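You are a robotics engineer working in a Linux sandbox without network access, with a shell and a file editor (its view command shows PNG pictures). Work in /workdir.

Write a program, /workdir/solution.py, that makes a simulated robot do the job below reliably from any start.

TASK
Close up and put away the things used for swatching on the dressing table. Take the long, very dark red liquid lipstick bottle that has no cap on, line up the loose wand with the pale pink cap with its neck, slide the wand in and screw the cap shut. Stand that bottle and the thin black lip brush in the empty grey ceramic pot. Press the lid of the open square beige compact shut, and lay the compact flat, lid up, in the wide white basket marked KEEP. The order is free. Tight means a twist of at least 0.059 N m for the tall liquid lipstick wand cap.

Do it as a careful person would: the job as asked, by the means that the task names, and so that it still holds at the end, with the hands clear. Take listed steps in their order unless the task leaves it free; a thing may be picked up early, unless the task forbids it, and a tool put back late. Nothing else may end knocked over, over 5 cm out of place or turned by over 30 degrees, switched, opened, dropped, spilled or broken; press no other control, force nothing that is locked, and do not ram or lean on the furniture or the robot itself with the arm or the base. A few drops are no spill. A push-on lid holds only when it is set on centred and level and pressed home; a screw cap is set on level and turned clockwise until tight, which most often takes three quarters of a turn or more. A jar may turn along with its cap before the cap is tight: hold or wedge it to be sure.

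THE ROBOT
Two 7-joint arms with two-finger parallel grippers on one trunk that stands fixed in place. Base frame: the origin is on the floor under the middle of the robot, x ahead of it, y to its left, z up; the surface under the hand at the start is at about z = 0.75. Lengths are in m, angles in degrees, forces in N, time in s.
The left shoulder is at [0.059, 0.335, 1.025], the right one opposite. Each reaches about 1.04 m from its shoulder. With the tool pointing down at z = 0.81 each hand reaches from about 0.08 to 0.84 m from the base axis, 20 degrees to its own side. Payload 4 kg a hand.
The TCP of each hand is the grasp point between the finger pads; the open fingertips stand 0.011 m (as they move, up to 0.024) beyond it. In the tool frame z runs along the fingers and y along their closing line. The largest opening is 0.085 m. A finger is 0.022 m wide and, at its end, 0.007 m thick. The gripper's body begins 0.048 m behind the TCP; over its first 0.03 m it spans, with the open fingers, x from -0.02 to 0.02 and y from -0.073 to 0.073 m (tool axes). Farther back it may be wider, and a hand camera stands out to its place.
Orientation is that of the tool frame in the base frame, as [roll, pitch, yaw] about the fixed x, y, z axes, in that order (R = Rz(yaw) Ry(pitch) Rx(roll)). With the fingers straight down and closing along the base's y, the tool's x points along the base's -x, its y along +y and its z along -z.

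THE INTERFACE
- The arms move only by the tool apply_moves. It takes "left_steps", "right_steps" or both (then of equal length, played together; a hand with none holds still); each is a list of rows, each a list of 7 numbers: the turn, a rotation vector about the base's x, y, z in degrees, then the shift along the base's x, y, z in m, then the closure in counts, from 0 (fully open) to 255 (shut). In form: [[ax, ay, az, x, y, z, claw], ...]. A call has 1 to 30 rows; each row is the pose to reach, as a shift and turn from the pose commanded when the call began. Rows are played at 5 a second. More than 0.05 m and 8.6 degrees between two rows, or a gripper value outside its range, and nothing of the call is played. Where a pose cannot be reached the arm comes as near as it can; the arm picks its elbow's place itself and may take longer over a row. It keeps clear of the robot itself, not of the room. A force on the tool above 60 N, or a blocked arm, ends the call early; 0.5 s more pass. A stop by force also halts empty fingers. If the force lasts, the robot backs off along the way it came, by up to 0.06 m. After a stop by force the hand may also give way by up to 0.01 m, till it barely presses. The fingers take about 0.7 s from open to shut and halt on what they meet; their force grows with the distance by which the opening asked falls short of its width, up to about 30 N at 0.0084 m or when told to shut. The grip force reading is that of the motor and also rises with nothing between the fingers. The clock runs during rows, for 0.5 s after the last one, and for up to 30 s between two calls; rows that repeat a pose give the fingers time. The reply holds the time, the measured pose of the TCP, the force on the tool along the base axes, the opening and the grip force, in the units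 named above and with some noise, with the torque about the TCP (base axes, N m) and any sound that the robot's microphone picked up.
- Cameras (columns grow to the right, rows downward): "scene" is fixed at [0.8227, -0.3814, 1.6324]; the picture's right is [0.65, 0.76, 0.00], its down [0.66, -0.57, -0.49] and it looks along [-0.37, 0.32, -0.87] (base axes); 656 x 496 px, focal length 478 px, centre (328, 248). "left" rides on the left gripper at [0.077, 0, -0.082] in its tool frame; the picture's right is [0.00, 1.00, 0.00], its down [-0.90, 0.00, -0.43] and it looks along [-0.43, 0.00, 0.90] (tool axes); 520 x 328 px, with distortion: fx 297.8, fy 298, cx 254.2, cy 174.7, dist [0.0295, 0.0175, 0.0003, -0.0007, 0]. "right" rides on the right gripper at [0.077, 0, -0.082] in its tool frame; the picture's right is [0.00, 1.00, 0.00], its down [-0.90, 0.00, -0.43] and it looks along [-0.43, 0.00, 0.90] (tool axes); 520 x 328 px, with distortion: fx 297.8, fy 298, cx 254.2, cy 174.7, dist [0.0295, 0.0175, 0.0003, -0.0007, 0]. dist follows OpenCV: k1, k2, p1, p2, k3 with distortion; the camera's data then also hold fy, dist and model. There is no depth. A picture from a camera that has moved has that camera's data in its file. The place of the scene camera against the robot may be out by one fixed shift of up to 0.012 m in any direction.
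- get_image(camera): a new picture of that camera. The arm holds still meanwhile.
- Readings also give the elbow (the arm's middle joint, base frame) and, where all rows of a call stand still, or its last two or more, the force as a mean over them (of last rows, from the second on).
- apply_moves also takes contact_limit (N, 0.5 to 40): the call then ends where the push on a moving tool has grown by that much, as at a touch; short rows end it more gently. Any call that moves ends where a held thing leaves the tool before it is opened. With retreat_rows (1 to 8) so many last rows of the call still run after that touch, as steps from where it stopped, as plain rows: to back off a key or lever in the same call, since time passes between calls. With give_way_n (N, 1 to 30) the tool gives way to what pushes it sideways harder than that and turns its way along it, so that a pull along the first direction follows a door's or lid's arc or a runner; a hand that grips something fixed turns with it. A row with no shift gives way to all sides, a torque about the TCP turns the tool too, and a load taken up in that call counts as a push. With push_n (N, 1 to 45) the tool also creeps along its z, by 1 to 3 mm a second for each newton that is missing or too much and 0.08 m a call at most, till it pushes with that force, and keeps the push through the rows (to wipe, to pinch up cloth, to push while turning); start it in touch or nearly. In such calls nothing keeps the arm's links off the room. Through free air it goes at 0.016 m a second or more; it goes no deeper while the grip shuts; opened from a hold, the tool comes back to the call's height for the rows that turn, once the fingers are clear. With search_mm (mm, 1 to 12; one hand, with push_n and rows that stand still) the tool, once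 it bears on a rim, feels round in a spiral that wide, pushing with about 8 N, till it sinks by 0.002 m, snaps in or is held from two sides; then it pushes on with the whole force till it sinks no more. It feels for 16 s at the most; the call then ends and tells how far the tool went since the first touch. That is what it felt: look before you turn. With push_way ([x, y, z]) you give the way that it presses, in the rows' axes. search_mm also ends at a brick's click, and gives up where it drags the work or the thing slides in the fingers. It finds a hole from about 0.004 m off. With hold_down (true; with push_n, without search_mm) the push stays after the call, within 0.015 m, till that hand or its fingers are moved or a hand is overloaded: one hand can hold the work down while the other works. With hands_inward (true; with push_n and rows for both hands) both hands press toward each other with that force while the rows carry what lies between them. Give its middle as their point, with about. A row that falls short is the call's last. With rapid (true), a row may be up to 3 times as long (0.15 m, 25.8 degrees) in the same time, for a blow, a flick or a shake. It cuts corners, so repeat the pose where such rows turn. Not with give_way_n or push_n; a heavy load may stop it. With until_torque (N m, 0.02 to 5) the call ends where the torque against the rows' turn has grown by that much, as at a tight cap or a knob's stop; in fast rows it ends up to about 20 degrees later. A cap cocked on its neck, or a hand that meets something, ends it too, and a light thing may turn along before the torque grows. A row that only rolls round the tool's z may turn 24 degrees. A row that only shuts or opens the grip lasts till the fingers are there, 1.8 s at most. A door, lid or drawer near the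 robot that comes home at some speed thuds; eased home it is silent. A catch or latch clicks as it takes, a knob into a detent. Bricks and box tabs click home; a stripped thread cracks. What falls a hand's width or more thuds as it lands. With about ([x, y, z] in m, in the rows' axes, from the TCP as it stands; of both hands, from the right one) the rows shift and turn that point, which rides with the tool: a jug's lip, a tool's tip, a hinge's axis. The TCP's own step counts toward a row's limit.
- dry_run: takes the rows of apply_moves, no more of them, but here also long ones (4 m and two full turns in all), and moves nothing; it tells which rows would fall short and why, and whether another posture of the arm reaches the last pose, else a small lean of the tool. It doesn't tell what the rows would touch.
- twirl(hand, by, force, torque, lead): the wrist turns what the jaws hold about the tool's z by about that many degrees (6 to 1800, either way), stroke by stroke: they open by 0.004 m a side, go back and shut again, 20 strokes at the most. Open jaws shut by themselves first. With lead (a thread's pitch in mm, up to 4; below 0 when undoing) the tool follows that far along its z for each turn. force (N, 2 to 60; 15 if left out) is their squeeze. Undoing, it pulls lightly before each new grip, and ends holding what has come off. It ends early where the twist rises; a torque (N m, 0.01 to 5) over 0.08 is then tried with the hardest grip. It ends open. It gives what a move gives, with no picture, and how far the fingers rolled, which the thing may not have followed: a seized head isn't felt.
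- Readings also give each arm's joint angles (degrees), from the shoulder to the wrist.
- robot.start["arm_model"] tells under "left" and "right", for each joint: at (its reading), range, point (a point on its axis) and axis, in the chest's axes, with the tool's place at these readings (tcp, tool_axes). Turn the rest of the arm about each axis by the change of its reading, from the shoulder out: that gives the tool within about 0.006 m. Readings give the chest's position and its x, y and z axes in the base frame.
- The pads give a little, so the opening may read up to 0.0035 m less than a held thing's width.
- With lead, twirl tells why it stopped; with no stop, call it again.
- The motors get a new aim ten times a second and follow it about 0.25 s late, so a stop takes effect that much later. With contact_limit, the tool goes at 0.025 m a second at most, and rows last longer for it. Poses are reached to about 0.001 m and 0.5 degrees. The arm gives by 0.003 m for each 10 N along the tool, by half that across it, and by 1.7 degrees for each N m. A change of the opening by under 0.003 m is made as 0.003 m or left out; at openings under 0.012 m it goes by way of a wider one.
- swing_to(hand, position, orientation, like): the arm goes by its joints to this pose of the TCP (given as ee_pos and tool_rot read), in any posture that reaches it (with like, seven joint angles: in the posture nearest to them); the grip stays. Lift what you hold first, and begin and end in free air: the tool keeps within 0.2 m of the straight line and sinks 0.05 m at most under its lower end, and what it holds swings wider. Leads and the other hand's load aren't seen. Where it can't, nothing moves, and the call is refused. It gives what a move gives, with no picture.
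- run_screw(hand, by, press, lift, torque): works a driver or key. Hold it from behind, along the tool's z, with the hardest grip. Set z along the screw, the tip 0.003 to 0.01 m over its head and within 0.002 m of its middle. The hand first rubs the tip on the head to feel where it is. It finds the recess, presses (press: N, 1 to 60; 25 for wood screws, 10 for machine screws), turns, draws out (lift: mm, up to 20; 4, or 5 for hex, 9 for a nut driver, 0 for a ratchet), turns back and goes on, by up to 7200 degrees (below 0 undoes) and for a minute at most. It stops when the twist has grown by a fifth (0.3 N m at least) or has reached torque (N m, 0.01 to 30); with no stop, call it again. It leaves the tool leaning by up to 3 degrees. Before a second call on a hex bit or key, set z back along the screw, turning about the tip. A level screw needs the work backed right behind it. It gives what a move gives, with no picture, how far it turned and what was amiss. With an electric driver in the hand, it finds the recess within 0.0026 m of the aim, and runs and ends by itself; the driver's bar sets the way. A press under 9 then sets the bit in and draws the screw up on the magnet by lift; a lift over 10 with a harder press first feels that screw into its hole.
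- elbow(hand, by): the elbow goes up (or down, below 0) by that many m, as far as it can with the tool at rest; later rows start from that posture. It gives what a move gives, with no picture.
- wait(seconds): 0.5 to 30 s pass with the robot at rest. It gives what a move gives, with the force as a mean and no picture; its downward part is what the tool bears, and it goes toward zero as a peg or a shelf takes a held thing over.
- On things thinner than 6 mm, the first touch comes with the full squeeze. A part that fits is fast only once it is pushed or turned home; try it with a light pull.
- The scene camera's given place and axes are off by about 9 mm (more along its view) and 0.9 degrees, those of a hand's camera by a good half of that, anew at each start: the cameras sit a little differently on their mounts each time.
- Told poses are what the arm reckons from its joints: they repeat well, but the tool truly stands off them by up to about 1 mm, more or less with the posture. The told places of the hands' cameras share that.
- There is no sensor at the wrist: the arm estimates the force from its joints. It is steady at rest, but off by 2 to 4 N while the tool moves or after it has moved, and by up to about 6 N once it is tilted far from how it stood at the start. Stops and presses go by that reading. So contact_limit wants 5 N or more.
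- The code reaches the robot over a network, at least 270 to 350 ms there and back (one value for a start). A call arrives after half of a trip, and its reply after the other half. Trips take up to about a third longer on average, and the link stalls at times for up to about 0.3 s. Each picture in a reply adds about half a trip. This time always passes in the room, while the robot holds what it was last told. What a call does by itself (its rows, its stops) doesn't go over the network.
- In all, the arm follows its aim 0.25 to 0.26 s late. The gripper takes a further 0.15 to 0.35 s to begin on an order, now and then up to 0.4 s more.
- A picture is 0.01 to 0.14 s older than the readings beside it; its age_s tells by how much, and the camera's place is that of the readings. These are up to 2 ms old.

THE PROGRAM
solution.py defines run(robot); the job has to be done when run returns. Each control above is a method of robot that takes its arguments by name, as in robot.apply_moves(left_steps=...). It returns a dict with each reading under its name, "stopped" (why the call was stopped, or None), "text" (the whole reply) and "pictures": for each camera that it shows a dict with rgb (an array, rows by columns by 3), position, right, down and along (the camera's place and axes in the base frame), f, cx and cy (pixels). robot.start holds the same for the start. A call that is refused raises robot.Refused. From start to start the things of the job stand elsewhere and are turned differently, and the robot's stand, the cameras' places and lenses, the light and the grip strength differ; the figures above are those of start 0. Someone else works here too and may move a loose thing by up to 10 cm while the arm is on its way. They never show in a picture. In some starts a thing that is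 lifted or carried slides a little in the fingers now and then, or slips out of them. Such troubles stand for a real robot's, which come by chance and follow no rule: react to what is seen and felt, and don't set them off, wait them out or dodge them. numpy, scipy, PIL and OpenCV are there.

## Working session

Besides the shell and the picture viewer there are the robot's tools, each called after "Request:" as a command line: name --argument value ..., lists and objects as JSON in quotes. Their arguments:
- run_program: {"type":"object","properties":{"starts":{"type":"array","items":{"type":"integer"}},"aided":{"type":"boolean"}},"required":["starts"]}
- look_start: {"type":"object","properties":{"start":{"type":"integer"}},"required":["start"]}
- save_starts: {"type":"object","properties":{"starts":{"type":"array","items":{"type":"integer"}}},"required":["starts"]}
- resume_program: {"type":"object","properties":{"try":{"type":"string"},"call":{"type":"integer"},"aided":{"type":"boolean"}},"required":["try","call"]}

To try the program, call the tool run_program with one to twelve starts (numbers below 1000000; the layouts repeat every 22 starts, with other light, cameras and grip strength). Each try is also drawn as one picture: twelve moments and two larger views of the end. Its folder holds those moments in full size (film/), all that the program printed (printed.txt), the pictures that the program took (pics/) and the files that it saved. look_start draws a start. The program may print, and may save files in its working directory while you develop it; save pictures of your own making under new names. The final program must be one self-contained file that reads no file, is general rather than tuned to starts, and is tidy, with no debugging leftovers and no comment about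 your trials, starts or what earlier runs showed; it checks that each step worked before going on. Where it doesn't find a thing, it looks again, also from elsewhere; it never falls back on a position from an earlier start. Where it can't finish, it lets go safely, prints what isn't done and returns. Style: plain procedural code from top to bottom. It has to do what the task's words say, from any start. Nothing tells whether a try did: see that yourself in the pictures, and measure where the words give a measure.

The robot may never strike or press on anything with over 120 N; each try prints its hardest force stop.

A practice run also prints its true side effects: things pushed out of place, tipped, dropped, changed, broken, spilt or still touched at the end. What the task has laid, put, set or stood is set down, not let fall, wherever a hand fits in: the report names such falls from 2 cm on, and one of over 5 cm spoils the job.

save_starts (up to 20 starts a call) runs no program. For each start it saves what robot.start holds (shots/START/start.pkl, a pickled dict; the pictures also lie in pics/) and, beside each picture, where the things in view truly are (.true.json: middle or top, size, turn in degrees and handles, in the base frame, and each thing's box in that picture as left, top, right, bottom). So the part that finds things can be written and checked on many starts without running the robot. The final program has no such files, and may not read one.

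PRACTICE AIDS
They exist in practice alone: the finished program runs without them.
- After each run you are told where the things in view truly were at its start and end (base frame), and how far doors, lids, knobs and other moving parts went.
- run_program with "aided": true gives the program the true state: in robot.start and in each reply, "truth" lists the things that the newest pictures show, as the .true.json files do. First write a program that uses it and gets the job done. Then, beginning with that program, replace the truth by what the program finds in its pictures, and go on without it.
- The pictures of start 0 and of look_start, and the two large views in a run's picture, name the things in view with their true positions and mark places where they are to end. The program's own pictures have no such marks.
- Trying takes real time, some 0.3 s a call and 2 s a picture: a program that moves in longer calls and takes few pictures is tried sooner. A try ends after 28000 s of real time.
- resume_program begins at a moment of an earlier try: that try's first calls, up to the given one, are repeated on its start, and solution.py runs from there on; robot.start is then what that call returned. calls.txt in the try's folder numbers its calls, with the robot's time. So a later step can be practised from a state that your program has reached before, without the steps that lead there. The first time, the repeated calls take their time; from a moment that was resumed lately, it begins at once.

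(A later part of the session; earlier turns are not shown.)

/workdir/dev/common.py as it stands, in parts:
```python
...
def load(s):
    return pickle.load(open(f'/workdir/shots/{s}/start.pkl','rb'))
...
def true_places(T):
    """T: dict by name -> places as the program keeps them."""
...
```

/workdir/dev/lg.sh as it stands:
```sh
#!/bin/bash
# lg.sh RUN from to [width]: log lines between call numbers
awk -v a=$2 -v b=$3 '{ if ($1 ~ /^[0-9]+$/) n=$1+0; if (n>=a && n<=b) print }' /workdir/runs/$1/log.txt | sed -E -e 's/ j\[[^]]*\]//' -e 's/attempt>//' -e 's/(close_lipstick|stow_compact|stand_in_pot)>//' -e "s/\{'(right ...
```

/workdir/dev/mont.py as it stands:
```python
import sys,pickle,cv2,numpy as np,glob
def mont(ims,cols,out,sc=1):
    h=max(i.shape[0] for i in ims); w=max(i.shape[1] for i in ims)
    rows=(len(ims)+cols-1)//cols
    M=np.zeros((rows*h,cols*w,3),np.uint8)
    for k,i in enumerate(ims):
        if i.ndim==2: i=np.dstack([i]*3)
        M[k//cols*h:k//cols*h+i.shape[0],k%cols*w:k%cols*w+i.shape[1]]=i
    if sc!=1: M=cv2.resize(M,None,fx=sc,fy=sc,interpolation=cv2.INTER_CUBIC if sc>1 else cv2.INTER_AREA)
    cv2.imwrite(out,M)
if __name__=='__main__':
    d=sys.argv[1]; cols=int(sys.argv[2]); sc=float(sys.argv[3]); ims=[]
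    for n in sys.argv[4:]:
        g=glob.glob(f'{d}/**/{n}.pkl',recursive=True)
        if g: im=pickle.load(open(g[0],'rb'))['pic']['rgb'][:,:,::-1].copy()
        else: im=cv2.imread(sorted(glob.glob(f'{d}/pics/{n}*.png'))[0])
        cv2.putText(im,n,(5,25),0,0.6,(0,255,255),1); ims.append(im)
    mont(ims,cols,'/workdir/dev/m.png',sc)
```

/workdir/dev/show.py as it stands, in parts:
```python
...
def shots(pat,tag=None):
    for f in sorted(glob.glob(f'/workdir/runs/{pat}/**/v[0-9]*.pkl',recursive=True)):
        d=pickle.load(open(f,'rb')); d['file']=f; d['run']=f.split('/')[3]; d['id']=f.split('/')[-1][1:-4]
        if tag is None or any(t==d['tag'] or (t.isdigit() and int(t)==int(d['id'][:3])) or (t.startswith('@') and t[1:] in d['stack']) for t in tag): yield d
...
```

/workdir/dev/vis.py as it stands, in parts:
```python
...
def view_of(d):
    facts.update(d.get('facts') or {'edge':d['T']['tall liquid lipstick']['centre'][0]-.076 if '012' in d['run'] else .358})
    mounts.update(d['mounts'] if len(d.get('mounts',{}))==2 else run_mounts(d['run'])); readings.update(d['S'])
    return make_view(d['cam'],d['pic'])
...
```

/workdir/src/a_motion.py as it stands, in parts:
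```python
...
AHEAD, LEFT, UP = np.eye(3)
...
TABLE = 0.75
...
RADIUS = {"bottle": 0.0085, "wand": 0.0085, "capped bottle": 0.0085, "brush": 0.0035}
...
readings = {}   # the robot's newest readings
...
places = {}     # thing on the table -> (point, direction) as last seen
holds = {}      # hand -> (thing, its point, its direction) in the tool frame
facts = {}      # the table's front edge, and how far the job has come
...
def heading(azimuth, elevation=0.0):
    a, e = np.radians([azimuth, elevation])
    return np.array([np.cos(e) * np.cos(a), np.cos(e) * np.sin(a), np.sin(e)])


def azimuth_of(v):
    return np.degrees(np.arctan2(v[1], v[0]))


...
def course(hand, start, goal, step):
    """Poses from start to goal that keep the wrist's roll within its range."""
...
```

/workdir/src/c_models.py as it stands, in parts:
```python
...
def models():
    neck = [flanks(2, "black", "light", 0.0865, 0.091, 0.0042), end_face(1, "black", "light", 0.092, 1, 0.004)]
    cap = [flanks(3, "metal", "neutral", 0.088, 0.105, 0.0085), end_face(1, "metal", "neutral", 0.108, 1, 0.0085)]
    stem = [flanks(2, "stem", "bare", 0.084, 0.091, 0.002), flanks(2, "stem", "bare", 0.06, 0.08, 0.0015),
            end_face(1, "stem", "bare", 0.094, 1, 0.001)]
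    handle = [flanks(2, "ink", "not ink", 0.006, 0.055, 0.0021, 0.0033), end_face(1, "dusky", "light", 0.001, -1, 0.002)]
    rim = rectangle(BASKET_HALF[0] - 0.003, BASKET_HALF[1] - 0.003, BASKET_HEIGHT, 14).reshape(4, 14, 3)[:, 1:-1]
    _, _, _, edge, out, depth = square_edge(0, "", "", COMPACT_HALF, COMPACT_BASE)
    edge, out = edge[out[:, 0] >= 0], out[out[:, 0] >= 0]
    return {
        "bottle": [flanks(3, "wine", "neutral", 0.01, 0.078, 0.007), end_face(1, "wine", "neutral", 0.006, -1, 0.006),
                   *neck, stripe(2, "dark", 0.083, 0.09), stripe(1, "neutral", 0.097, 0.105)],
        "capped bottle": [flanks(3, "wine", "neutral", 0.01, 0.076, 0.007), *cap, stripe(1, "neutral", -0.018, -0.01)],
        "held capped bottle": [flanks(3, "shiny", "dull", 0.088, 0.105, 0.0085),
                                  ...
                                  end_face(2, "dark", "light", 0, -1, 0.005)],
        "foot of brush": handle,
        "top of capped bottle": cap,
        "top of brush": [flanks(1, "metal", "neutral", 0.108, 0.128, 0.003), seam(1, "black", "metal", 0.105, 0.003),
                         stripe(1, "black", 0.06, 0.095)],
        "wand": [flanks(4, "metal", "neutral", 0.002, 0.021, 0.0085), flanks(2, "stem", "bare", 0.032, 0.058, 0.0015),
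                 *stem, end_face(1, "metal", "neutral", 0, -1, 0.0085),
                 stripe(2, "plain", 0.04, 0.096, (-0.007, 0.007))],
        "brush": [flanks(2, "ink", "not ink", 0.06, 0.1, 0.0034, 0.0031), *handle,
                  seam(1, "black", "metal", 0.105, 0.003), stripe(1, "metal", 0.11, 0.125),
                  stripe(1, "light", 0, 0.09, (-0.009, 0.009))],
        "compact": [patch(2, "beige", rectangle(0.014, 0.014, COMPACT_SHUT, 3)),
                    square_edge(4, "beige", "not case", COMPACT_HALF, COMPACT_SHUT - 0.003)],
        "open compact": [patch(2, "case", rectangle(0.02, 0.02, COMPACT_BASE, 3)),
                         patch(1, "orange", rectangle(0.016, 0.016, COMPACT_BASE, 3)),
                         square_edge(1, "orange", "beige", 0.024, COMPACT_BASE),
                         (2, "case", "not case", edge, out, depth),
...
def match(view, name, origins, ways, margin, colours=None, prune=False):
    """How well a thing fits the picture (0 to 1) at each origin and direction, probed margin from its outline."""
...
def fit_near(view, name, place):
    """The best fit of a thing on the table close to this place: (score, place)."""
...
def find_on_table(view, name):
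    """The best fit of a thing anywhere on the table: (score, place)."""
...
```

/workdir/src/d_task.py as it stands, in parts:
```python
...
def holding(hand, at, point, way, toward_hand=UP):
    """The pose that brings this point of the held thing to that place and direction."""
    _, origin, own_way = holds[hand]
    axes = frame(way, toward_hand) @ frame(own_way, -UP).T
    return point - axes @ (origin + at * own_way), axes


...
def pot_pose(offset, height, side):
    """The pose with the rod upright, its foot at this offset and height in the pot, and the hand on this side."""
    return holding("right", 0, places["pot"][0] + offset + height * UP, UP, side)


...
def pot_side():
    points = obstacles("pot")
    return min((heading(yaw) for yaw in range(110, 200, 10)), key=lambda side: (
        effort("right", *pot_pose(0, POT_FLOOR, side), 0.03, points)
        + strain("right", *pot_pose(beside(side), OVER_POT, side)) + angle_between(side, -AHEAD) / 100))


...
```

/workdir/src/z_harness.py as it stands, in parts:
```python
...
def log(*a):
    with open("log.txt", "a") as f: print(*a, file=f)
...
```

```bash
cd /workdir && python3 - <<'E'
import glob,re,numpy as np,collections
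# joint extremes per stack
D=collections.defaultdict(list)
for r in glob.glob('runs/01[56]*/log.txt'):
    for l in open(r):
        m=re.match(r'\s*\d+ t\d+ +(\w+ )?([lr]) (\S+) .* j\[([-\d,]+)\]',l)
        if m:
            st=m[3].replace('attempt>','').split('>')
            key=m[2]+' '+'>'.join(x for x in st if x not in('travel','feel','set_fingers','rise','release','<genexpr>','confirm','look_down','lay_aside'))[-50:]
            D[key].append([int(x) for x in m[4].split(',')])
for k in sorted(D):
    a=np.array(D[k]); 
    print(f'{k:54s}{len(a):4d}',' '.join(f'{lo}..{hi}' for lo,hi in zip(a.min(0),a.max(0))))
E
```

```text
l close_lipstick                                        34 -45..84 21..53 -47..54 108..140 -87..27 -34..55 -92..150
l close_lipstick>insert_wand                            74 -5..29 23..50 -50..12 95..125 -82..25 6..42 -39..59
l close_lipstick>insert_wand>line_up                    30 -3..28 24..41 -47..8 108..129 -84..24 4..33 -41..58
l close_lipstick>lay_ready>lay                          98 -10..31 21..41 -31..22 100..128 -24..32 19..44 -38..81
l close_lipstick>lay_ready>locate                       71 -14..96 -9..37 -35..50 68..139 -19..41 15..67 -82..82
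l close_lipstick>lay_ready>locate>make_room>park        13 -43..4 10..25 -43..15 102..115 -3..20 44..66 -3..60
l close_lipstick>lay_ready>take                         98 11..38 19..40 -20..31 100..126 -27..19 21..51 -16..22
l close_lipstick>locate                                  1 45..45 34..34 -15..-15 89..89 40..40 50..50 -82..-82
l close_lipstick>make_room>park                         13 -10..-4 10..10 -3..3 103..104 0..0 65..66 7..8
l close_lipstick>screw_cap                             100 -7..70 18..66 -54..83 79..114 -89..18 28..93 -175..31
l close_lipstick>screw_cap>seat_cap                     63 8..40 34..51 -37..20 80..102 -48..10 35..56 -47..-1
l close_lipstick>screw_cap>tighten_cap>twist_cap       214 0..40 34..57 -55..20 79..102 -48..32 28..56 -155..92
l close_lipstick>take                                  119 -49..93 25..57 -44..65 107..141 -67..32 -40..60 -98..157
l close_lipstick>take>make_room>park                    19 -23..35 10..13 -17..53 103..105 -11..3 65..66 4..21
l close_lipstick>take>make_room>park>unwind              9 -3..0 10..10 6..9 103..103 -1..-1 65..66 9..10
l free_hands                                            10 -26..58 28..57 -41..31 49..133 -60..13 4..67 -64..117
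l free_hands>make_room>park                             17 -28..70 10..78 -36..105 82..131 -90..14 16..117 -175..104
l free_hands>make_room>park>unwind                       2 -1..0 10..10 7..9 103..104 -2..-1 65..65 9..10
l se_lipstick>lay_ready>locate>make_room>park>unwind     1 -3..-3 10..10 5..5 103..103 0..0 65..65 9..9
l stand_in_pot>lay_ready>locate                         22 21..72 -17..47 -11..9 62..126 5..36 44..67 -96..-15
l stand_in_pot>lay_ready>locate>make_room>park           6 -4..-2 10..10 4..6 103..104 -1..0 65..66 8..10
l stand_in_pot>lay_ready>take>make_room>park             4 -6..-3 10..10 1..4 103..104 0..0 65..66 8..9
l stand_in_pot>locate>make_room>park                     1 -15..-15 10..10 -8..-8 103..103 2..2 65..65 6..6
l stand_in_pot>seen_in_pot>make_room>park                1 4..4 10..10 14..14 104..104 -2..-2 65..65 11..11
l stand_in_pot>take>make_room>park                       6 -4..-3 10..10 3..6 103..104 -1..0 65..66 8..9
l stow_compact>lay                                      96 7..57 30..65 -30..24 32..108 -23..27 28..72 -56..124
l stow_compact>locate                                   60 7..93 17..55 -17..39 49..119 -20..19 29..76 -73..65
l stow_compact>take                                    115 31..58 26..71 -31..25 31..112 -7..29 18..76 -58..126
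l survey                                                28 23..38 -1..26 -5..3 68..114 9..21 48..62 -52..-25
l survey>make_room>park                                 14 8..12 10..10 20..25 104..104 -5..-4 65..66 12..14
l survey>unwind                                         14 -5..0 10..10 3..9 103..104 -1..0 65..66 8..10
r close_lipstick                                        54 -48..48 39..81 -71..50 43..129 7..140 -75..79 -53..147
r close_lipstick>insert_wand>line_up                    15 -47..-24 57..81 -68..-35 105..127 10..72 -28..14 72..148
r close_lipstick>lay                                    84 -51..51 37..88 -77..25 76..108 -17..158 -49..67 -46..113
r close_lipstick>lay_ready>locate                       29 6..102 -10..87 -11..122 70..124 3..112 -98..59 -175..-11
r close_lipstick>lay_ready>locate>make_room>park        18 -36..12 10..14 -37..24 102..106 -4..175 -65..66 -166..13
r close_lipstick>lay_ready>take>make_room>park           2 21..48 11..50 36..109 104..105 -7..133 -94..66 -114..17
r close_lipstick>locate                                 14 42..65 -10..31 3..26 69..121 6..30 26..59 -65..-34
r close_lipstick>locate>make_room>park                   1 -35..-35 13..13 -32..-32 102..102 7..7 66..66 0..0
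r close_lipstick>screw_cap                              44 -53..-29 66..94 -74..-37 99..122 -15..100 -31..27 -4..117
r close_lipstick>take                                  213 1..52 33..68 -61..56 40..106 7..141 -68..83 -53..125
r free_hands                                            58 -66..87 24..84 -70..60 51..128 -63..161 -60..78 -113..134
r free_hands>lay                                       122 -63..67 31..59 -56..57 85..123 -78..135 -55..58 -20..152
r lose_lipstick>lay_ready>take>make_room>park>unwind     2 0..0 10..10 8..9 103..104 -1..-1 65..66 10..10
r park                                                  14 -61..52 10..51 -81..110 102..105 -30..132 -96..75 -112..44
r park>unwind                                            7 -5..0 10..10 3..9 103..103 -1..0 65..66 9..10
r stand_in_pot                                         106 -58..87 23..84 -58..96 74..129 -7..114 -48..65 -132..130
r stand_in_pot>carry_to_pot                             23 -65..93 34..61 -54..51 101..132 -79..66 4..52 -150..161
r stand_in_pot>carry_to_pot><genexpr>                   62 -50..96 19..78 -54..94 90..145 -46..116 -43..76 -28..175
r stand_in_pot>lay_ready>lay                            98 -23..34 26..41 -38..19 104..131 -19..38 20..43 -54..65
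r stand_in_pot>lay_ready>locate                         53 -11..103 -17..85 -22..127 92..142 -38..108 -97..49 -158..39
r stand_in_pot>lay_ready>locate>make_room>park          17 -9..47 9..52 -1..111 103..105 -5..131 -96..66 -111..14
r stand_in_pot>lay_ready>take                          112 -2..25 14..38 -13..28 99..133 -20..12 16..52 -32..13
r stand_in_pot>locate                                   61 -24..73 12..78 -32..122 69..113 -41..130 -99..50 -167..28
r stand_in_pot>lower_into_pot                           73 -9..70 25..84 -49..94 70..124 -7..113 -49..62 -14..136
r stand_in_pot>seen_in_pot                              49 -12..70 12..71 -57..113 41..102 -53..105 -93..71 -175..26
r stand_in_pot>take                                    280 -71..104 20..106 -63..147 96..132 -83..99 -117..60 -175..165
r stow_compact>lay                                       7 -5..39 48..60 -23..18 62..77 -2..2 41..49 -42..50
r stow_compact>locate                                    9 23..42 21..52 -13..17 57..110 -1..27 24..69 -52..-25
r stow_compact>locate>make_room>park                    11 -32..0 10..12 -29..9 103..104 -1..6 65..66 1..10
r stow_compact>shut_compact                            154 -5..30 26..59 -53..-2 54..114 2..45 33..73 -60..71
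r stow_compact>shut_compact>locate                      29 18..62 9..30 -17..3 94..129 16..42 21..62 -103..-31
r stow_compact>take                                      9 -5..-3 39..55 -23..-21 75..89 1..11 33..50 40..51
r stow_compact>take>make_room>park                       2 -14..-10 10..10 -7..-2 103..103 0..1 65..65 6..7
r survey                                                28 14..34 -1..22 -7..2 74..114 5..21 48..59 -51..-16
r survey>unwind                                         14 -5..0 10..10 3..9 103..104 -1..0 65..66 8..10
r tand_in_pot>lay_ready>locate>make_room>park>unwind     1 -4..-4 10..10 4..4 104..104 -1..-1 65..65 9..9
```

```bash
cd /workdir/dev && ./lg.sh 016_start77 37 76 200 | grep -vE '= (feel|still_there|fit_near)|PIC|take>(travel|feel)' | cut -c1-210; ./lg.sh 016_start77 114 120 220;  ./lg.sh 016_start77 148 151 220; ./lg.sh 016_start77 200 204 220
```

```text
 37 t89 l take p[.3419,.022,.7675] F[-1.4,.6,.8] w.0851/.1 
 38 t92 l take>set_fingers p[.3418,.0222,.767] F[-1.7,.8,.4] w.0679/40.5 
 = take (.,left,compact,(0,1,0)) -> True 
 39 t93 l lay>travel>rise p[.3424,.0216,.8428] F[.3,.7,-.1] w.0679/40.6 cmp((.342,.02,.83),87.0,0)
 40 t96 l lay>travel p[.422,.0363,.8427] F[-1.0,.8,.2] w.0/1.4 STOP:stopped in row 5 (left hand): the held thing left the tool; cmp((.382,.024,.754),101.0,0)
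 = lay (.,left,([.6212,.0707,.752],[.9996,.0287,.0])) -> False 
 = stow_compact (.) -> False 
 41 t98 l free_hands>release>set_fingers p[.422,.0362,.8428] F[-1.0,.8,.3] w.0788/.0 
 42 t99 l free_hands>rise p[.4215,.0368,.8801] F[-1.5,.1,-.4] w.0788/.0 
 43 t102 l LOC>travel p[.3874,.0357,.9235] F[.7,2.0,1.5] w.0847/.2 
 = best_of (.,(compact,open compact)) -> (1.0000,([.3813,.024,.75],[.9837,.1797,.0]),compact) 
 45 t105 l LOC>travel p[.3461,.0241,.9224] F[.0,.5,1.1] w.0847/.0 
 = best_of (.,(compact,open compact)) -> (1.0000,([.3813,.0238,.75],[-.1834,.983,.0]),compact) 
 47 t108 l LOC>travel p[.5877,.0513,1.0629] F[.6,1.3,.5] w.0847/.1 
 = best_of (.,(basket)) -> (.8361,([.6372,.0498,.75],[.0212,-.9998,.0]),basket) 
 = compact_plan () -> (left,0,([.3813,.0238,.75],[.1834,-.983,.0]),([.6168,.0694,.752],[.9998,.0212,.0])) 
 52 t117 l take p[.3815,.0266,.7911] F[-1.6,.8,.6] w.0847/.0 
 55 t123 l take p[.382,.0259,.767] F[-.2,.4,-.5] w.0833/.1 
 56 t125 l take>set_fingers p[.3809,.0267,.7671] F[-.3,.3,-.3] w.0679/40.3 
 = take (.,left,compact,(0,1,0)) -> True 
 57 t127 l lay>travel>rise p[.3817,.0261,.843] F[-.6,-.1,-.1] w.0073/1.8 STOP:stopped in row 4 (left hand): the held thing left the tool; cmp((.377,.032,.754),84.0,0)
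 = lay (.,left,([.6168,.0694,.752],[.9998,.0212,.0])) -> False 
 = stow_compact (.) -> False 
 58 t129 l free_hands>release>set_fingers p[.3817,.0261,.8432] F[-.5,-.1,.0] w.0794/.0 
 59 t130 l free_hands>rise p[.3813,.026,.88] F[-1.5,.7,-.5] w.0794/.1 
 60 t134 l LOC>travel p[.3469,.0255,.9232] F[-.9,2.1,2.1] w.0851/.0 
 = best_of (.,(compact,open compact)) -> (1.0000,([.3763,.0318,.75],[.1083,.9941,.0]),compact) 
 62 t138 l LOC>travel p[.5873,.0497,1.0635] F[.3,1.4,1.8] w.0851/.1 
 = best_of (.,(basket)) -> (.8563,([.637,.0496,.75],[.025,-.9997,.0]),basket) 
 = compact_plan () -> (left,0,([.3763,.0318,.75],[-.1083,-.9941,.0]),([.6165,.0691,.752],[.9997,.025,.0])) 
 67 t147 l take p[.3773,.0345,.7916] F[-.9,1.0,.6] w.0851/.0 
 70 t153 l take p[.3767,.0347,.7671] F[-1.3,1.0,.2] w.0823/.0 
 71 t155 l take>set_fingers p[.3759,.0345,.7672] F[-1.5,.9,.4] w.0679/41.0 cmp((.376,.032,.754),83.0,0)
 = take (.,left,compact,(0,1,0)) -> True 
 72 t157 l lay>travel>rise p[.3758,.0347,.843] F[-.2,.5,.0] w.0679/40.9 cmp((.376,.033,.827),83.0,3)
 73 t160 l lay>travel p[.617,.0695,.8432] F[-.4,-.1,-1.2] w.0679/40.7 cmp((.62,.07,.827),-178.0,3)
 74 t164 l lay>feel p[.6159,.0691,.778] F[-.9,-.4,.5] w.0679/40.5 cmp((.618,.07,.762),-179.0,3)
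 75 t166 l lay>feel p[.617,.0686,.7752] F[-1.3,.1,1.7] w.0679/40.9 STOP:F5 cmp((.619,.069,.759),-179.0,3)
 76 t168 l lay>feel p[.6163,.0682,.7752] F[-1.2,-.1,1.1] w.0679/40.8 STOP:F4 cmp((.619,.069,.759),-178.0,4) bas((.639,.05,.778),-89.0,0)
114 t238 r take p[.385,.1009,.7755] F[.5,.7,.4] w.0329/.0 
115 t239 r take>set_fingers p[.3851,.1009,.7754] F[.4,.6,.5] w.0168/40.9 bot((.384,.101,.759),-89.0,90)
 = take (.,right,bottle,(.0450,1,0)) -> True 
 = work_spot () -> [.427,-.08,.75] 
116 t241 r travel>rise p[.3843,.1009,.792] F[.8,-1.5,1.1] w.0168/41.1 bot((.383,.101,.775),-89.0,90)
117 t245 r travel p[.4612,-.1159,.8136] F[2.2,.0,2.0] w.0/33.3 STOP:stopped in row 13 (right hand): the held thing left the tool bot((.553,-.14,.759),-104.0,90)
 = close_lipstick (.) -> False 
118 t246 r free_hands>release>set_fingers p[.4612,-.1158,.8137] F[2.1,.1,1.9] w.028/.0 bot((.553,-.142,.759),-104.0,90)
119 t248 r free_hands>rise p[.4616,-.1158,.8805] F[1.1,-.9,3.7] w.028/.0 
120 t253 r lay_ready>LOC>make_room>park>travel p[.4249,-.3491,.9854] F[1.7,-.1,2.2] w.028/.1 
148 t311 l take>set_fingers p[.4397,.2939,.7767] F[-.9,-.6,-1.9] w.0168/41.5 
 = take (.,left,wand,(.0100,1,40)) -> True 
149 t312 l travel>rise p[.4393,.2938,.7934] F[-.7,.3,-2.7] w.0168/41.3 wand((.438,.248,.775),179.0,90)
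150 t314 l travel p[.3919,.1625,.8295] F[-.6,-.6,-1.5] w.0/31.3 STOP:stopped in row 8 (left hand): the held thing left the tool; wand((.391,.148,.759),35.0,90)
 = close_lipstick (.) -> False 
151 t316 l free_hands>release>set_fingers p[.3919,.1624,.8297] F[-.5,-.6,-1.4] w.028/.1 wand((.388,.146,.759),35.0,90)
200 t429 l take p[.4131,.2437,.7767] F[-1.7,-.9,-.8] w.0325/.0 
201 t431 l take>set_fingers p[.413,.2437,.7767] F[-1.5,-.8,-.6] w.0168/40.5 
 = take (.,left,wand,(.0100,1,40)) -> True 
202 t432 l travel>rise p[.4128,.2432,.7938] F[-.5,.2,-2.0] w.0168/41.3 wand((.412,.197,.776),.0,90)
203 t435 l travel p[.3735,.1242,.8338] F[-1.3,-.1,-1.7] w.0/32.6 STOP:stopped in row 8 (left hand): the held thing left the tool; wand((.373,.1,.759),-145.0,90)
 = close_lipstick (.) -> False 
204 t436 l free_hands>release>set_fingers p[.3737,.1243,.8339] F[-1.3,.2,-1.5] w.028/.1 wand((.365,.094,.759),35.0,90)
```

```bash
cd /workdir/dev && cat t8.py t9.py t4.py vis.py; python3 t8.py 016_start75 brush 210l 191r 285l 320l
```

```text
# per-part scores: t8.py RUNGLOB name ids...
from vis import *
def parts(v,n,o,w,margin=.003):
    M=MODELS[n]; r=[]
    for p in M:
        MODELS[n]=[p]; r.append(match(v,n,o[None],w[None],margin)[0])
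    MODELS[n]=M; return np.round(r,2)
if __name__=='__main__':
  for d in shots(sys.argv[1],sys.argv[3:]):
    v=view_of(d)
    for n in sys.argv[2].split(','):
        sc,pl=find_on_table(v,n)
        if pl is not None: print(d['run'],d['id'],n,round(sc,2),parts(v,n,*pl),middle(n,pl).round(3),round(azimuth_of(pl[1])))
# show colour maps: t9.py x0,x1,y0,y1,scale run:call ... -- maps
from vis import *
i=sys.argv.index('--'); ims=[]; x0,x1,y0,y1,sc=map(int,sys.argv[1].split(','))
for a in sys.argv[2:i]:
    r,*c=a.split(':')
    for d in shots(r.replace('/','_start'),c):
        v=view_of(d); row=[v['rgb'][:,:,::-1]]+[cv2.cvtColor((np.nan_to_num(v['colours'][k],nan=.5)*255).astype(np.uint8),cv2.COLOR_GRAY2BGR) for k in sys.argv[i+1:]]
        ims.append((np.vstack if y1-y0<200 else np.hstack)([x[y0:y1,x0:x1] for x in row]))
cv2.imwrite('m.png',cv2.resize(np.hstack(ims),None,fx=sc,fy=sc,interpolation=cv2.INTER_NEAREST))
from vis import *
from multiprocessing import Pool
def mid(n,p): return p[0]+p[1]*LENGTH.get(n,0)/2
def job(a):
    f,names=a; d=pickle.load(open(f,'rb')); d['run']=f.split('/')[3]; d['id']=f.split('/')[-1][1:-4]
    v=view_of(d); T=dict(pickle.load(open(sorted(glob.glob(os.path.dirname(f)+'/v*.pkl'))[-1],'rb'))['T']); T.update(d['T']); P=true_places(T); out=[]
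    for n in names:
        t=time.time(); sc,pl=find_on_table(v,n); t=time.time()-t; vis=0; e=a=999
        if n in P:
            places.update(P); vis=np.isfinite(sample(v['colours']['any'],project(v,outline(n,P[n])))).mean()
            if pl is not None:
                e=np.linalg.norm(mid(n,pl)-mid(n,P[n]))*1000; a=angle_between(pl[1],P[n][1]); per={'basket':180,'compact':90,'pot':1e-9}.get(n,360); a=abs((a+per/2)%per-per/2)
        out.append((n,d['run'][9:],d['id'],vis,sc,e,a,t))
    return out
if __name__=='__main__':
    names=sys.argv[2].split(',') if len(sys.argv)>2 and sys.argv[2] else list(MODELS)
    D=[d for d in shots(sys.argv[1],sys.argv[3:] or None)]
    for r in {d['run'] for d in D}: run_mounts(r)
    R=sum(Pool(2).map(job,[(d['file'],names) for d in D]),[])
    for n in names:
        r=[x for x in R if x[0]==n]; good=[x for x in r if x[5]<10 and x[6]<8]; bad=[x for x in r if x not in good]
        full=[x for x in good if x[3]>.93]
        print(f'== {n}: good {len(good)} full {len(full)} time {np.mean([x[7] for x in r]):.2f}/{max(x[7] for x in r):.2f}', end=' ')
        if full: print('score',np.percentile([x[4] for x in full],[0,10,50,100]).round(2),'err',np.percentile([x[5] for x in full],[50,100]).round(1),'ang',np.percentile([x[6] for x in full],[50,100]).round(1),'lowest',[x[1:3] for x in sorted(full,key=lambda x:x[4])[:3]],end='')
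        f=lambda x:f'{x[1]}/{x[2]} v{x[3]:.1f} s{x[4]:.2f} e{x[5]:.0f} a{x[6]:.0f}'
        print('\n   missed:',[f(x) for x in bad if x[3]>.85][:8]); print('   false:',[f(x) for x in sorted(bad,key=lambda x:-x[4])[:5]])
from common import *
from show import shots
from mont import mont
import glob,os,time,sys
for f in sorted(glob.glob('/workdir/src/[abcd]_*.py')): exec(open(f).read())
_MF='/workdir/dev/mounts.pkl'
_M=pickle.load(open(_MF,'rb')) if os.path.exists(_MF) else {}
def run_mounts(run):
    if run not in _M:
        _M[run]={}
        for h in SIDE:
            sh=[]
            for d in shots(run):
                if d['cam']==h and len(sh)<2:
                    readings.update(d['S']); sh.append((in_tool_frame(h,d['pic']),d['S'][h+'_grip_width']))
            _M[run][h]=find_mount(sh)
        pickle.dump(_M,open(_MF,'wb'))
    return _M[run]
def view_of(d):
    facts.update(d.get('facts') or {'edge':d['T']['tall liquid lipstick']['centre'][0]-.076 if '012' in d['run'] else .358})
    mounts.update(d['mounts'] if len(d.get('mounts',{}))==2 else run_mounts(d['run'])); readings.update(d['S'])
    return make_view(d['cam'],d['pic'])
def draw(im,v,pts,col=(0,0,255),sc=1,r=1):
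    for q in project(v,np.asarray(pts).reshape(-1,3)):
        if abs(q).max()<5000: cv2.circle(im,tuple(np.round((q+.5)*sc-.5).astype(int)),r,col,-1)
def big(v,sc): return cv2.resize(np.ascontiguousarray(v['rgb'][:,:,::-1]),None,fx=sc,fy=sc,interpolation=cv2.INTER_CUBIC)
```

```bash
cd /workdir/dev && cat show.py | head -20; python3 t8.py 016_start75 brush 210 191 285 320;  python3 t8.py 016_start77 basket 48 63; python3 t8.py 016_start76 pot 170; python3 t9.py 100,420,120,220,2 016/75:210:285 -- ink "not ink" metal black
```

```text
import sys,pickle,glob,cv2
from mont import mont
def shots(pat,tag=None):
    for f in sorted(glob.glob(f'/workdir/runs/{pat}/**/v[0-9]*.pkl',recursive=True)):
        d=pickle.load(open(f,'rb')); d['file']=f; d['run']=f.split('/')[3]; d['id']=f.split('/')[-1][1:-4]
        if tag is None or any(t==d['tag'] or (t.isdigit() and int(t)==int(d['id'][:3])) or (t.startswith('@') and t[1:] in d['stack']) for t in tag): yield d
if __name__=='__main__':
    ims=[]
    for d in shots(sys.argv[1],sys.argv[4:] or None):
        im=d['pic']['rgb'][:,:,::-1].copy(); cv2.putText(im,d['run'][9:]+' '+d['id']+' '+d['tag'],(5,20),0,0.6,(0,255,255),2); ims.append(im)
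    mont(ims,int(sys.argv[2]),'/workdir/dev/m.png',float(sys.argv[3]))
016_start75 191r brush 0.74 [0.5  0.62 1.   0.98 0.99 1.  ] [ 0.384 -0.251  0.754] -91
016_start75 210l brush 0.8 [0.59 0.71 1.   0.97 1.   1.  ] [ 0.38  -0.251  0.754] -90
016_start75 285l brush 0.76 [0.54 0.63 1.   0.98 0.96 1.  ] [ 0.38  -0.251  0.754] -90
016_start75 320l brush 0.75 [0.53 0.64 1.   0.9  1.   1.  ] [ 0.381 -0.251  0.754] -90
016_start77 048l basket 0.84 [0.97 0.93 0.69 0.79] [0.637 0.05  0.75 ] -89
016_start77 063l basket 0.86 [0.97 0.95 0.72 0.8 ] [0.637 0.05  0.75 ] -89
016_start76 170r pot 0.85 [0.84 0.84 0.88] [ 0.688 -0.26   0.75 ] 7
```

View /workdir/dev/m.png

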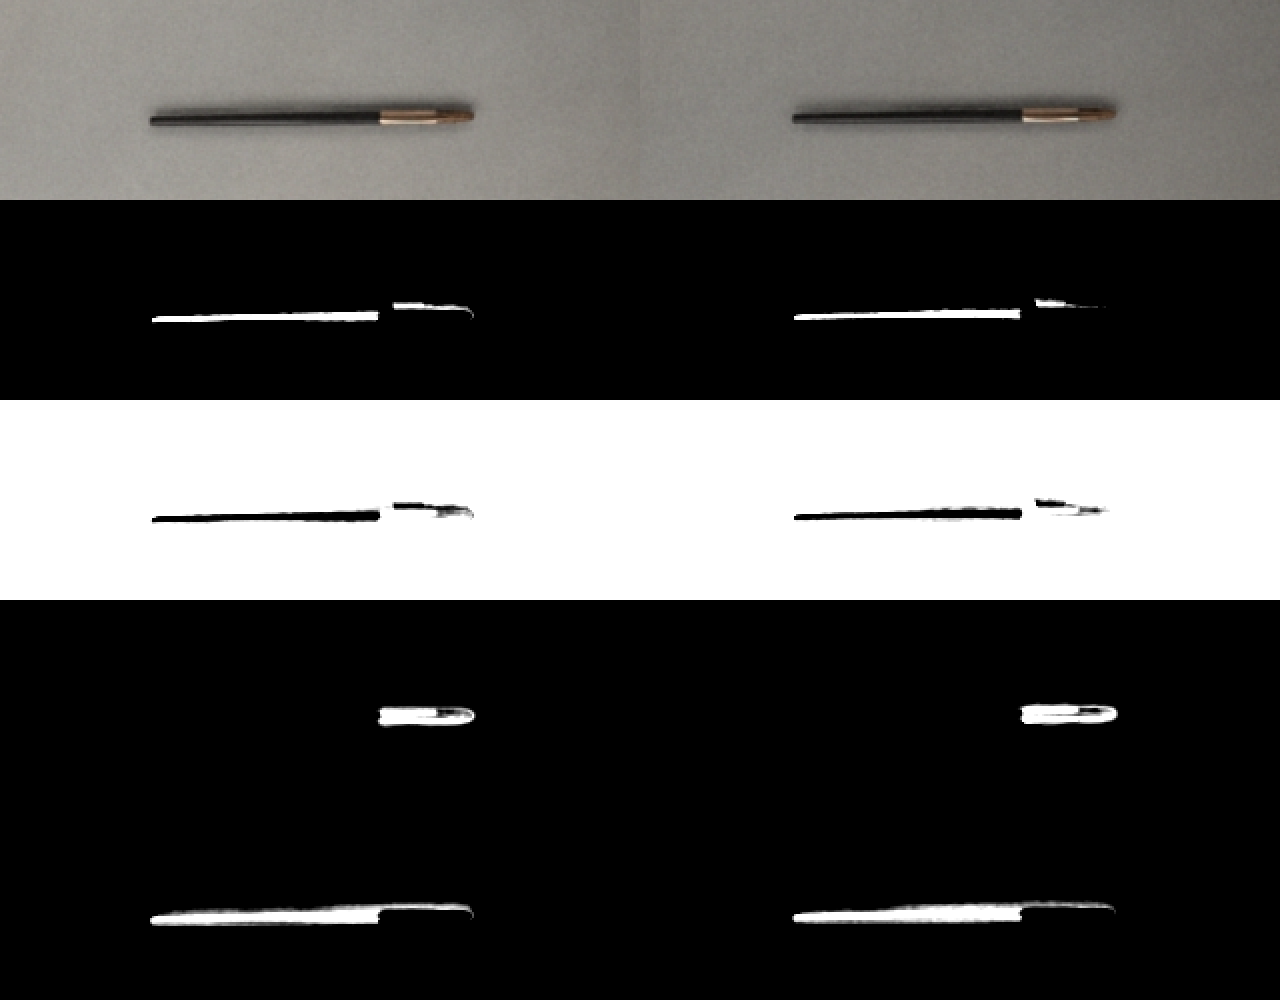

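```bash
cd /workdir/dev && cat > t10.py <<'E'
# scores of confirm / hover views at the true thing: t10.py RUNGLOB name
from vis import *
from multiprocessing import Pool
import re
def wanted(run,name):
    ids=[];n=0
    for l in open(f'/workdir/runs/{run}/log.txt'):
        m=re.match(r'\s*(\d+) (PIC)?',l)
        if m: n=int(m[1]); st=l
        if ('= best_of' in l and 'confirm' in st and re.search(r'\(\.,\('+name+r'[,)]',l)) : ids.append((n,'conf'))
        if f'= fit_near (.,{name},' in l: ids.append((n,'near'))
    return ids
def job(a):
    run,n,kind,name=a
    f=glob.glob(f'/workdir/runs/{run}/v{n:03d}?.pkl')[0]; d=pickle.load(open(f,'rb')); d['run']=run
    v=view_of(d); P=true_places(d['T'])
    sc,pl=find_on_table(v,name) if kind=='conf' else fit_near(v,name,d['places'][name])
    tn={'capped bottle':'bottle'}.get(name,name)
    e=np.linalg.norm((pl[0]-P[tn][0])[:2])*1000 if pl is not None and tn in P else 99
    return run[1:3]+'/'+run[9:],n,kind,sc,e
if __name__=='__main__':
  for name in sys.argv[2].split(','):
    A=[(r.split('/')[-1],n,k,name) for r in sorted(glob.glob('/workdir/runs/'+sys.argv[1])) for n,k in wanted(r.split('/')[-1],name)]
    R=Pool(2).map(job,A)
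    for k in ('conf','near'):
        r=[x for x in R if x[2]==k and x[4]<15]; o=[x for x in R if x[2]==k and x[4]>=15]
        if r: print(name,k,len(r),'score',np.percentile([x[3] for x in r],[0,10,50]).round(2),'err',np.percentile([x[4] for x in r],[50,90,100]).round(1),'low',[f'{x[0]}:{x[1]} {x[3]:.2f}' for x in sorted(r,key=lambda x:x[3])[:4]],'\n    other',[f'{x[0]}:{x[1]} {x[3]:.2f} e{x[4]:.0f}' for x in sorted(o,key=lambda x:-x[3])[:5]])
E
time python3 t10.py '01[456]*' brush
cd .. && sed -i 's/0.006, 0.055, 0.0021, 0.0033)/0.006, 0.055, 0.0017, 0.0026)/; s/0.06, 0.1, 0.0034, 0.0031)/0.06, 0.1, 0.0027, 0.0025)/' src/c_models.py && cd dev && python3 t10.py '01[456]*' brush
```

```text
brush conf 35 score [0.75 0.77 0.88] err [1.7 2.6 3.4] low ['16/75:320 0.75', '15/7:213 0.76', '16/75:285 0.76', '16/75:372 0.77'] 
    other ['15/14:372 0.99 e147', '15/14:404 0.98 e147', '15/14:388 0.98 e147', '15/14:412 0.98 e147', '15/14:380 0.98 e147']
brush near 43 score [0.68 0.74 0.94] err [1.8 2.7 3.5] low ['16/77:354 0.68', '15/14:346 0.71', '16/75:330 0.73', '16/75:266 0.74'] 
    other ['15/14:375 0.81 e146', '15/14:415 0.81 e147', '15/14:399 0.80 e147', '15/14:391 0.77 e147', '15/14:367 0.77 e147']
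brush conf 35 score [0.91 0.92 0.96] err [1.6 2.2 2.8] low ['15/7:205 0.91', '16/75:320 0.91', '16/75:349 0.91', '16/75:256 0.92'] 
    other ['15/14:388 0.99 e147', '15/14:404 0.99 e147', '15/14:372 0.99 e147', '15/14:412 0.99 e147', '15/14:380 0.99 e147']
brush near 43 score [0.81 0.88 0.94] err [1.8 2.6 3.3] low ['14/3:204 0.81', '16/75:353 0.85', '16/76:175 0.86', '16/74:198 0.87'] 
    other ['15/14:415 0.85 e147', '15/14:391 0.84 e148', '15/14:375 0.83 e147', '15/14:383 0.83 e147', '15/14:367 0.82 e147']
real	0m10.008s
user	0m18.136s
sys	0m1.152s
```

```bash
cd /workdir/dev && python3 t10.py '01[456]*' "pot,basket,bottle,wand,compact,open compact" | grep -v other; time python3 t4.py '012*' brush,pot,basket
```

```text
pot conf 66 score [0.85 0.92 0.95] err [1.6 2.3 4.1] low ['16/76:170 0.85', '16/71:162 0.89', '16/72:212 0.89', '16/72:172 0.90'] 
pot near 28 score [0.7  0.73 0.82] err [2.7 4.6 4.8] low ['14/0:146 0.70', '16/72:160 0.72', '16/14:177 0.73', '15/2:413 0.73'] 
basket conf 37 score [0.84 0.89 0.97] err [2.3 4.6 5.6] low ['16/77:48 0.84', '16/77:63 0.86', '16/77:84 0.86', '15/2:30 0.88'] 
bottle conf 25 score [0.97 0.99 1.  ] err [2.  3.6 4. ] low ['16/77:126 0.97', '16/70:82 0.98', '16/70:70 0.98', '14/0:70 0.99'] 
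bottle near 21 score [0.76 0.93 0.96] err [2.  3.7 4.8] low ['15/18:109 0.76', '16/71:69 0.84', '15/14:75 0.93', '15/7:75 0.94'] 
wand conf 21 score [0.96 0.97 0.99] err [1.3 1.9 2.5] low ['16/72:52 0.96', '16/71:62 0.97', '16/77:123 0.97', '15/18:67 0.98'] 
wand near 30 score [0.94 0.97 0.99] err [1.2 1.8 3.1] low ['16/14:55 0.94', '15/21:55 0.94', '15/14:55 0.95', '16/76:55 0.98'] 
compact conf 40 score [0.99 1.   1.  ] err [1.4 2.5 2.9] low ['15/14:48 0.99', '16/14:48 0.99', '15/7:48 1.00', '15/2:48 1.00'] 
compact near 19 score [0.8  0.83 1.  ] err [1.3 2.8 4.2] low ['16/75:35 0.80', '16/76:33 0.83', '16/74:44 0.83', '16/77:33 0.89'] 
open compact conf 16 score [0.93 0.96 0.98] err [1.3 2.5 2.8] low ['16/77:13 0.93', '16/14:13 0.96', '15/14:13 0.96', '14/3:34 0.97'] 
open compact near 16 score [0.77 0.77 0.81] err [1.4 3.3 4.3] low ['15/14:16 0.77', '16/75:18 0.77', '14/0:17 0.78', '15/21:16 0.78'] 
== brush: good 22 full 10 time 0.50/0.95 score [0.96 0.96 0.99 1.  ] err [1.7 2.6] ang [0.2 0.4] lowest [('52', '013r'), ('61', '000r'), ('48', '013r')]
   missed: []
   false: ['62/015r v0.0 s0.76 e395 a89', '62/007l v0.3 s0.72 e362 a174', '45/000r v0.3 s0.71 e403 a90', '46/011r v0.5 s0.71 e517 a90', '52/005l v0.0 s0.70 e477 a161']
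== pot: good 34 full 30 time 0.11/0.13 score [0.93 0.94 0.98 1.  ] err [2.5 7.8] ang [0. 0.] lowest [('45', '000r'), ('58', '000r'), ('63', '000r')]
   missed: []
   false: ['52/013r v0.0 s0.63 e374 a0', '49/000l v0.2 s0.63 e203 a0', '53/005l v0.4 s0.62 e296 a0', '45/007l v0.0 s0.61 e387 a0', '63/000l v0.4 s0.61 e253 a0']
== basket: good 40 full 8 time 0.22/0.53 score [0.92 0.93 0.97 1.  ] err [3.  6.2] ang [0.3 0.6] lowest [('63', '000l'), ('58', '003l'), ('61', '003l')]
   missed: []
   false: ['48/015r v0.4 s0.67 e60 a89', '62/011r v0.5 s0.65 e14 a1', '52/011r v0.3 s0.65 e239 a22', '46/000l v0.7 s0.64 e11 a0', '52/013r v0.3 s0.62 e18 a0']
real	0m36.601s
user	1m6.072s
sys	0m4.426s
```

```bash
cd /workdir/dev && cat > t11.py <<'E'
from vis import *
for run,name in (('016_start76','brush'),('016_start76','capped bottle'),('016_start14','brush'),('016_start14','capped bottle')):
    d=[d for d in shots(run) if d['stack'].endswith('stand_in_pot>look>photograph') and d['holds']['right'][0]==name][0]
    readings.update(d['S']); holds.update(d['holds']); places.clear(); places.update(d['places']); facts.update(d['facts'])
    _,o,w=holds['right']; side=pot_side(); pot=places['pot'][0]
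    for az in (-90,150):
        pl=(np.array([.45,-.15,TABLE+RADIUS[name]+.026]),heading(az)); a=holding('right',0,*pl); st=(pl[0]+.05*pl[1])*[1,1,0]+TABLE*UP
        b=pot_pose(st-pot,.026,side)
        print(run,name,az,round(azimuth_of(side)),np.round([(p+A@o)[2]-TABLE for p,A in course('right',a,b,.02)][::3],3))
E
python3 t11.py
```

```text
016_start76 brush -90 150 [0.027 0.019 0.011 0.006 0.007 0.015]
016_start76 brush 150 150 [0.033 0.041 0.041 0.037 0.029 0.022 0.018 0.02 ]
016_start76 capped bottle -90 150 [0.032 0.024 0.016 0.01  0.01  0.017]
016_start76 capped bottle 150 150 [0.038 0.045 0.044 0.039 0.031 0.024 0.019 0.021]
016_start14 brush -90 150 [0.027 0.019 0.011 0.006 0.007 0.015]
016_start14 brush 150 150 [0.033 0.041 0.041 0.036 0.029 0.022 0.018 0.02 ]
016_start14 capped bottle -90 150 [0.032 0.024 0.016 0.01  0.01  0.017]
016_start14 capped bottle 150 150 [0.038 0.044 0.044 0.039 0.031 0.024 0.019 0.021]
```

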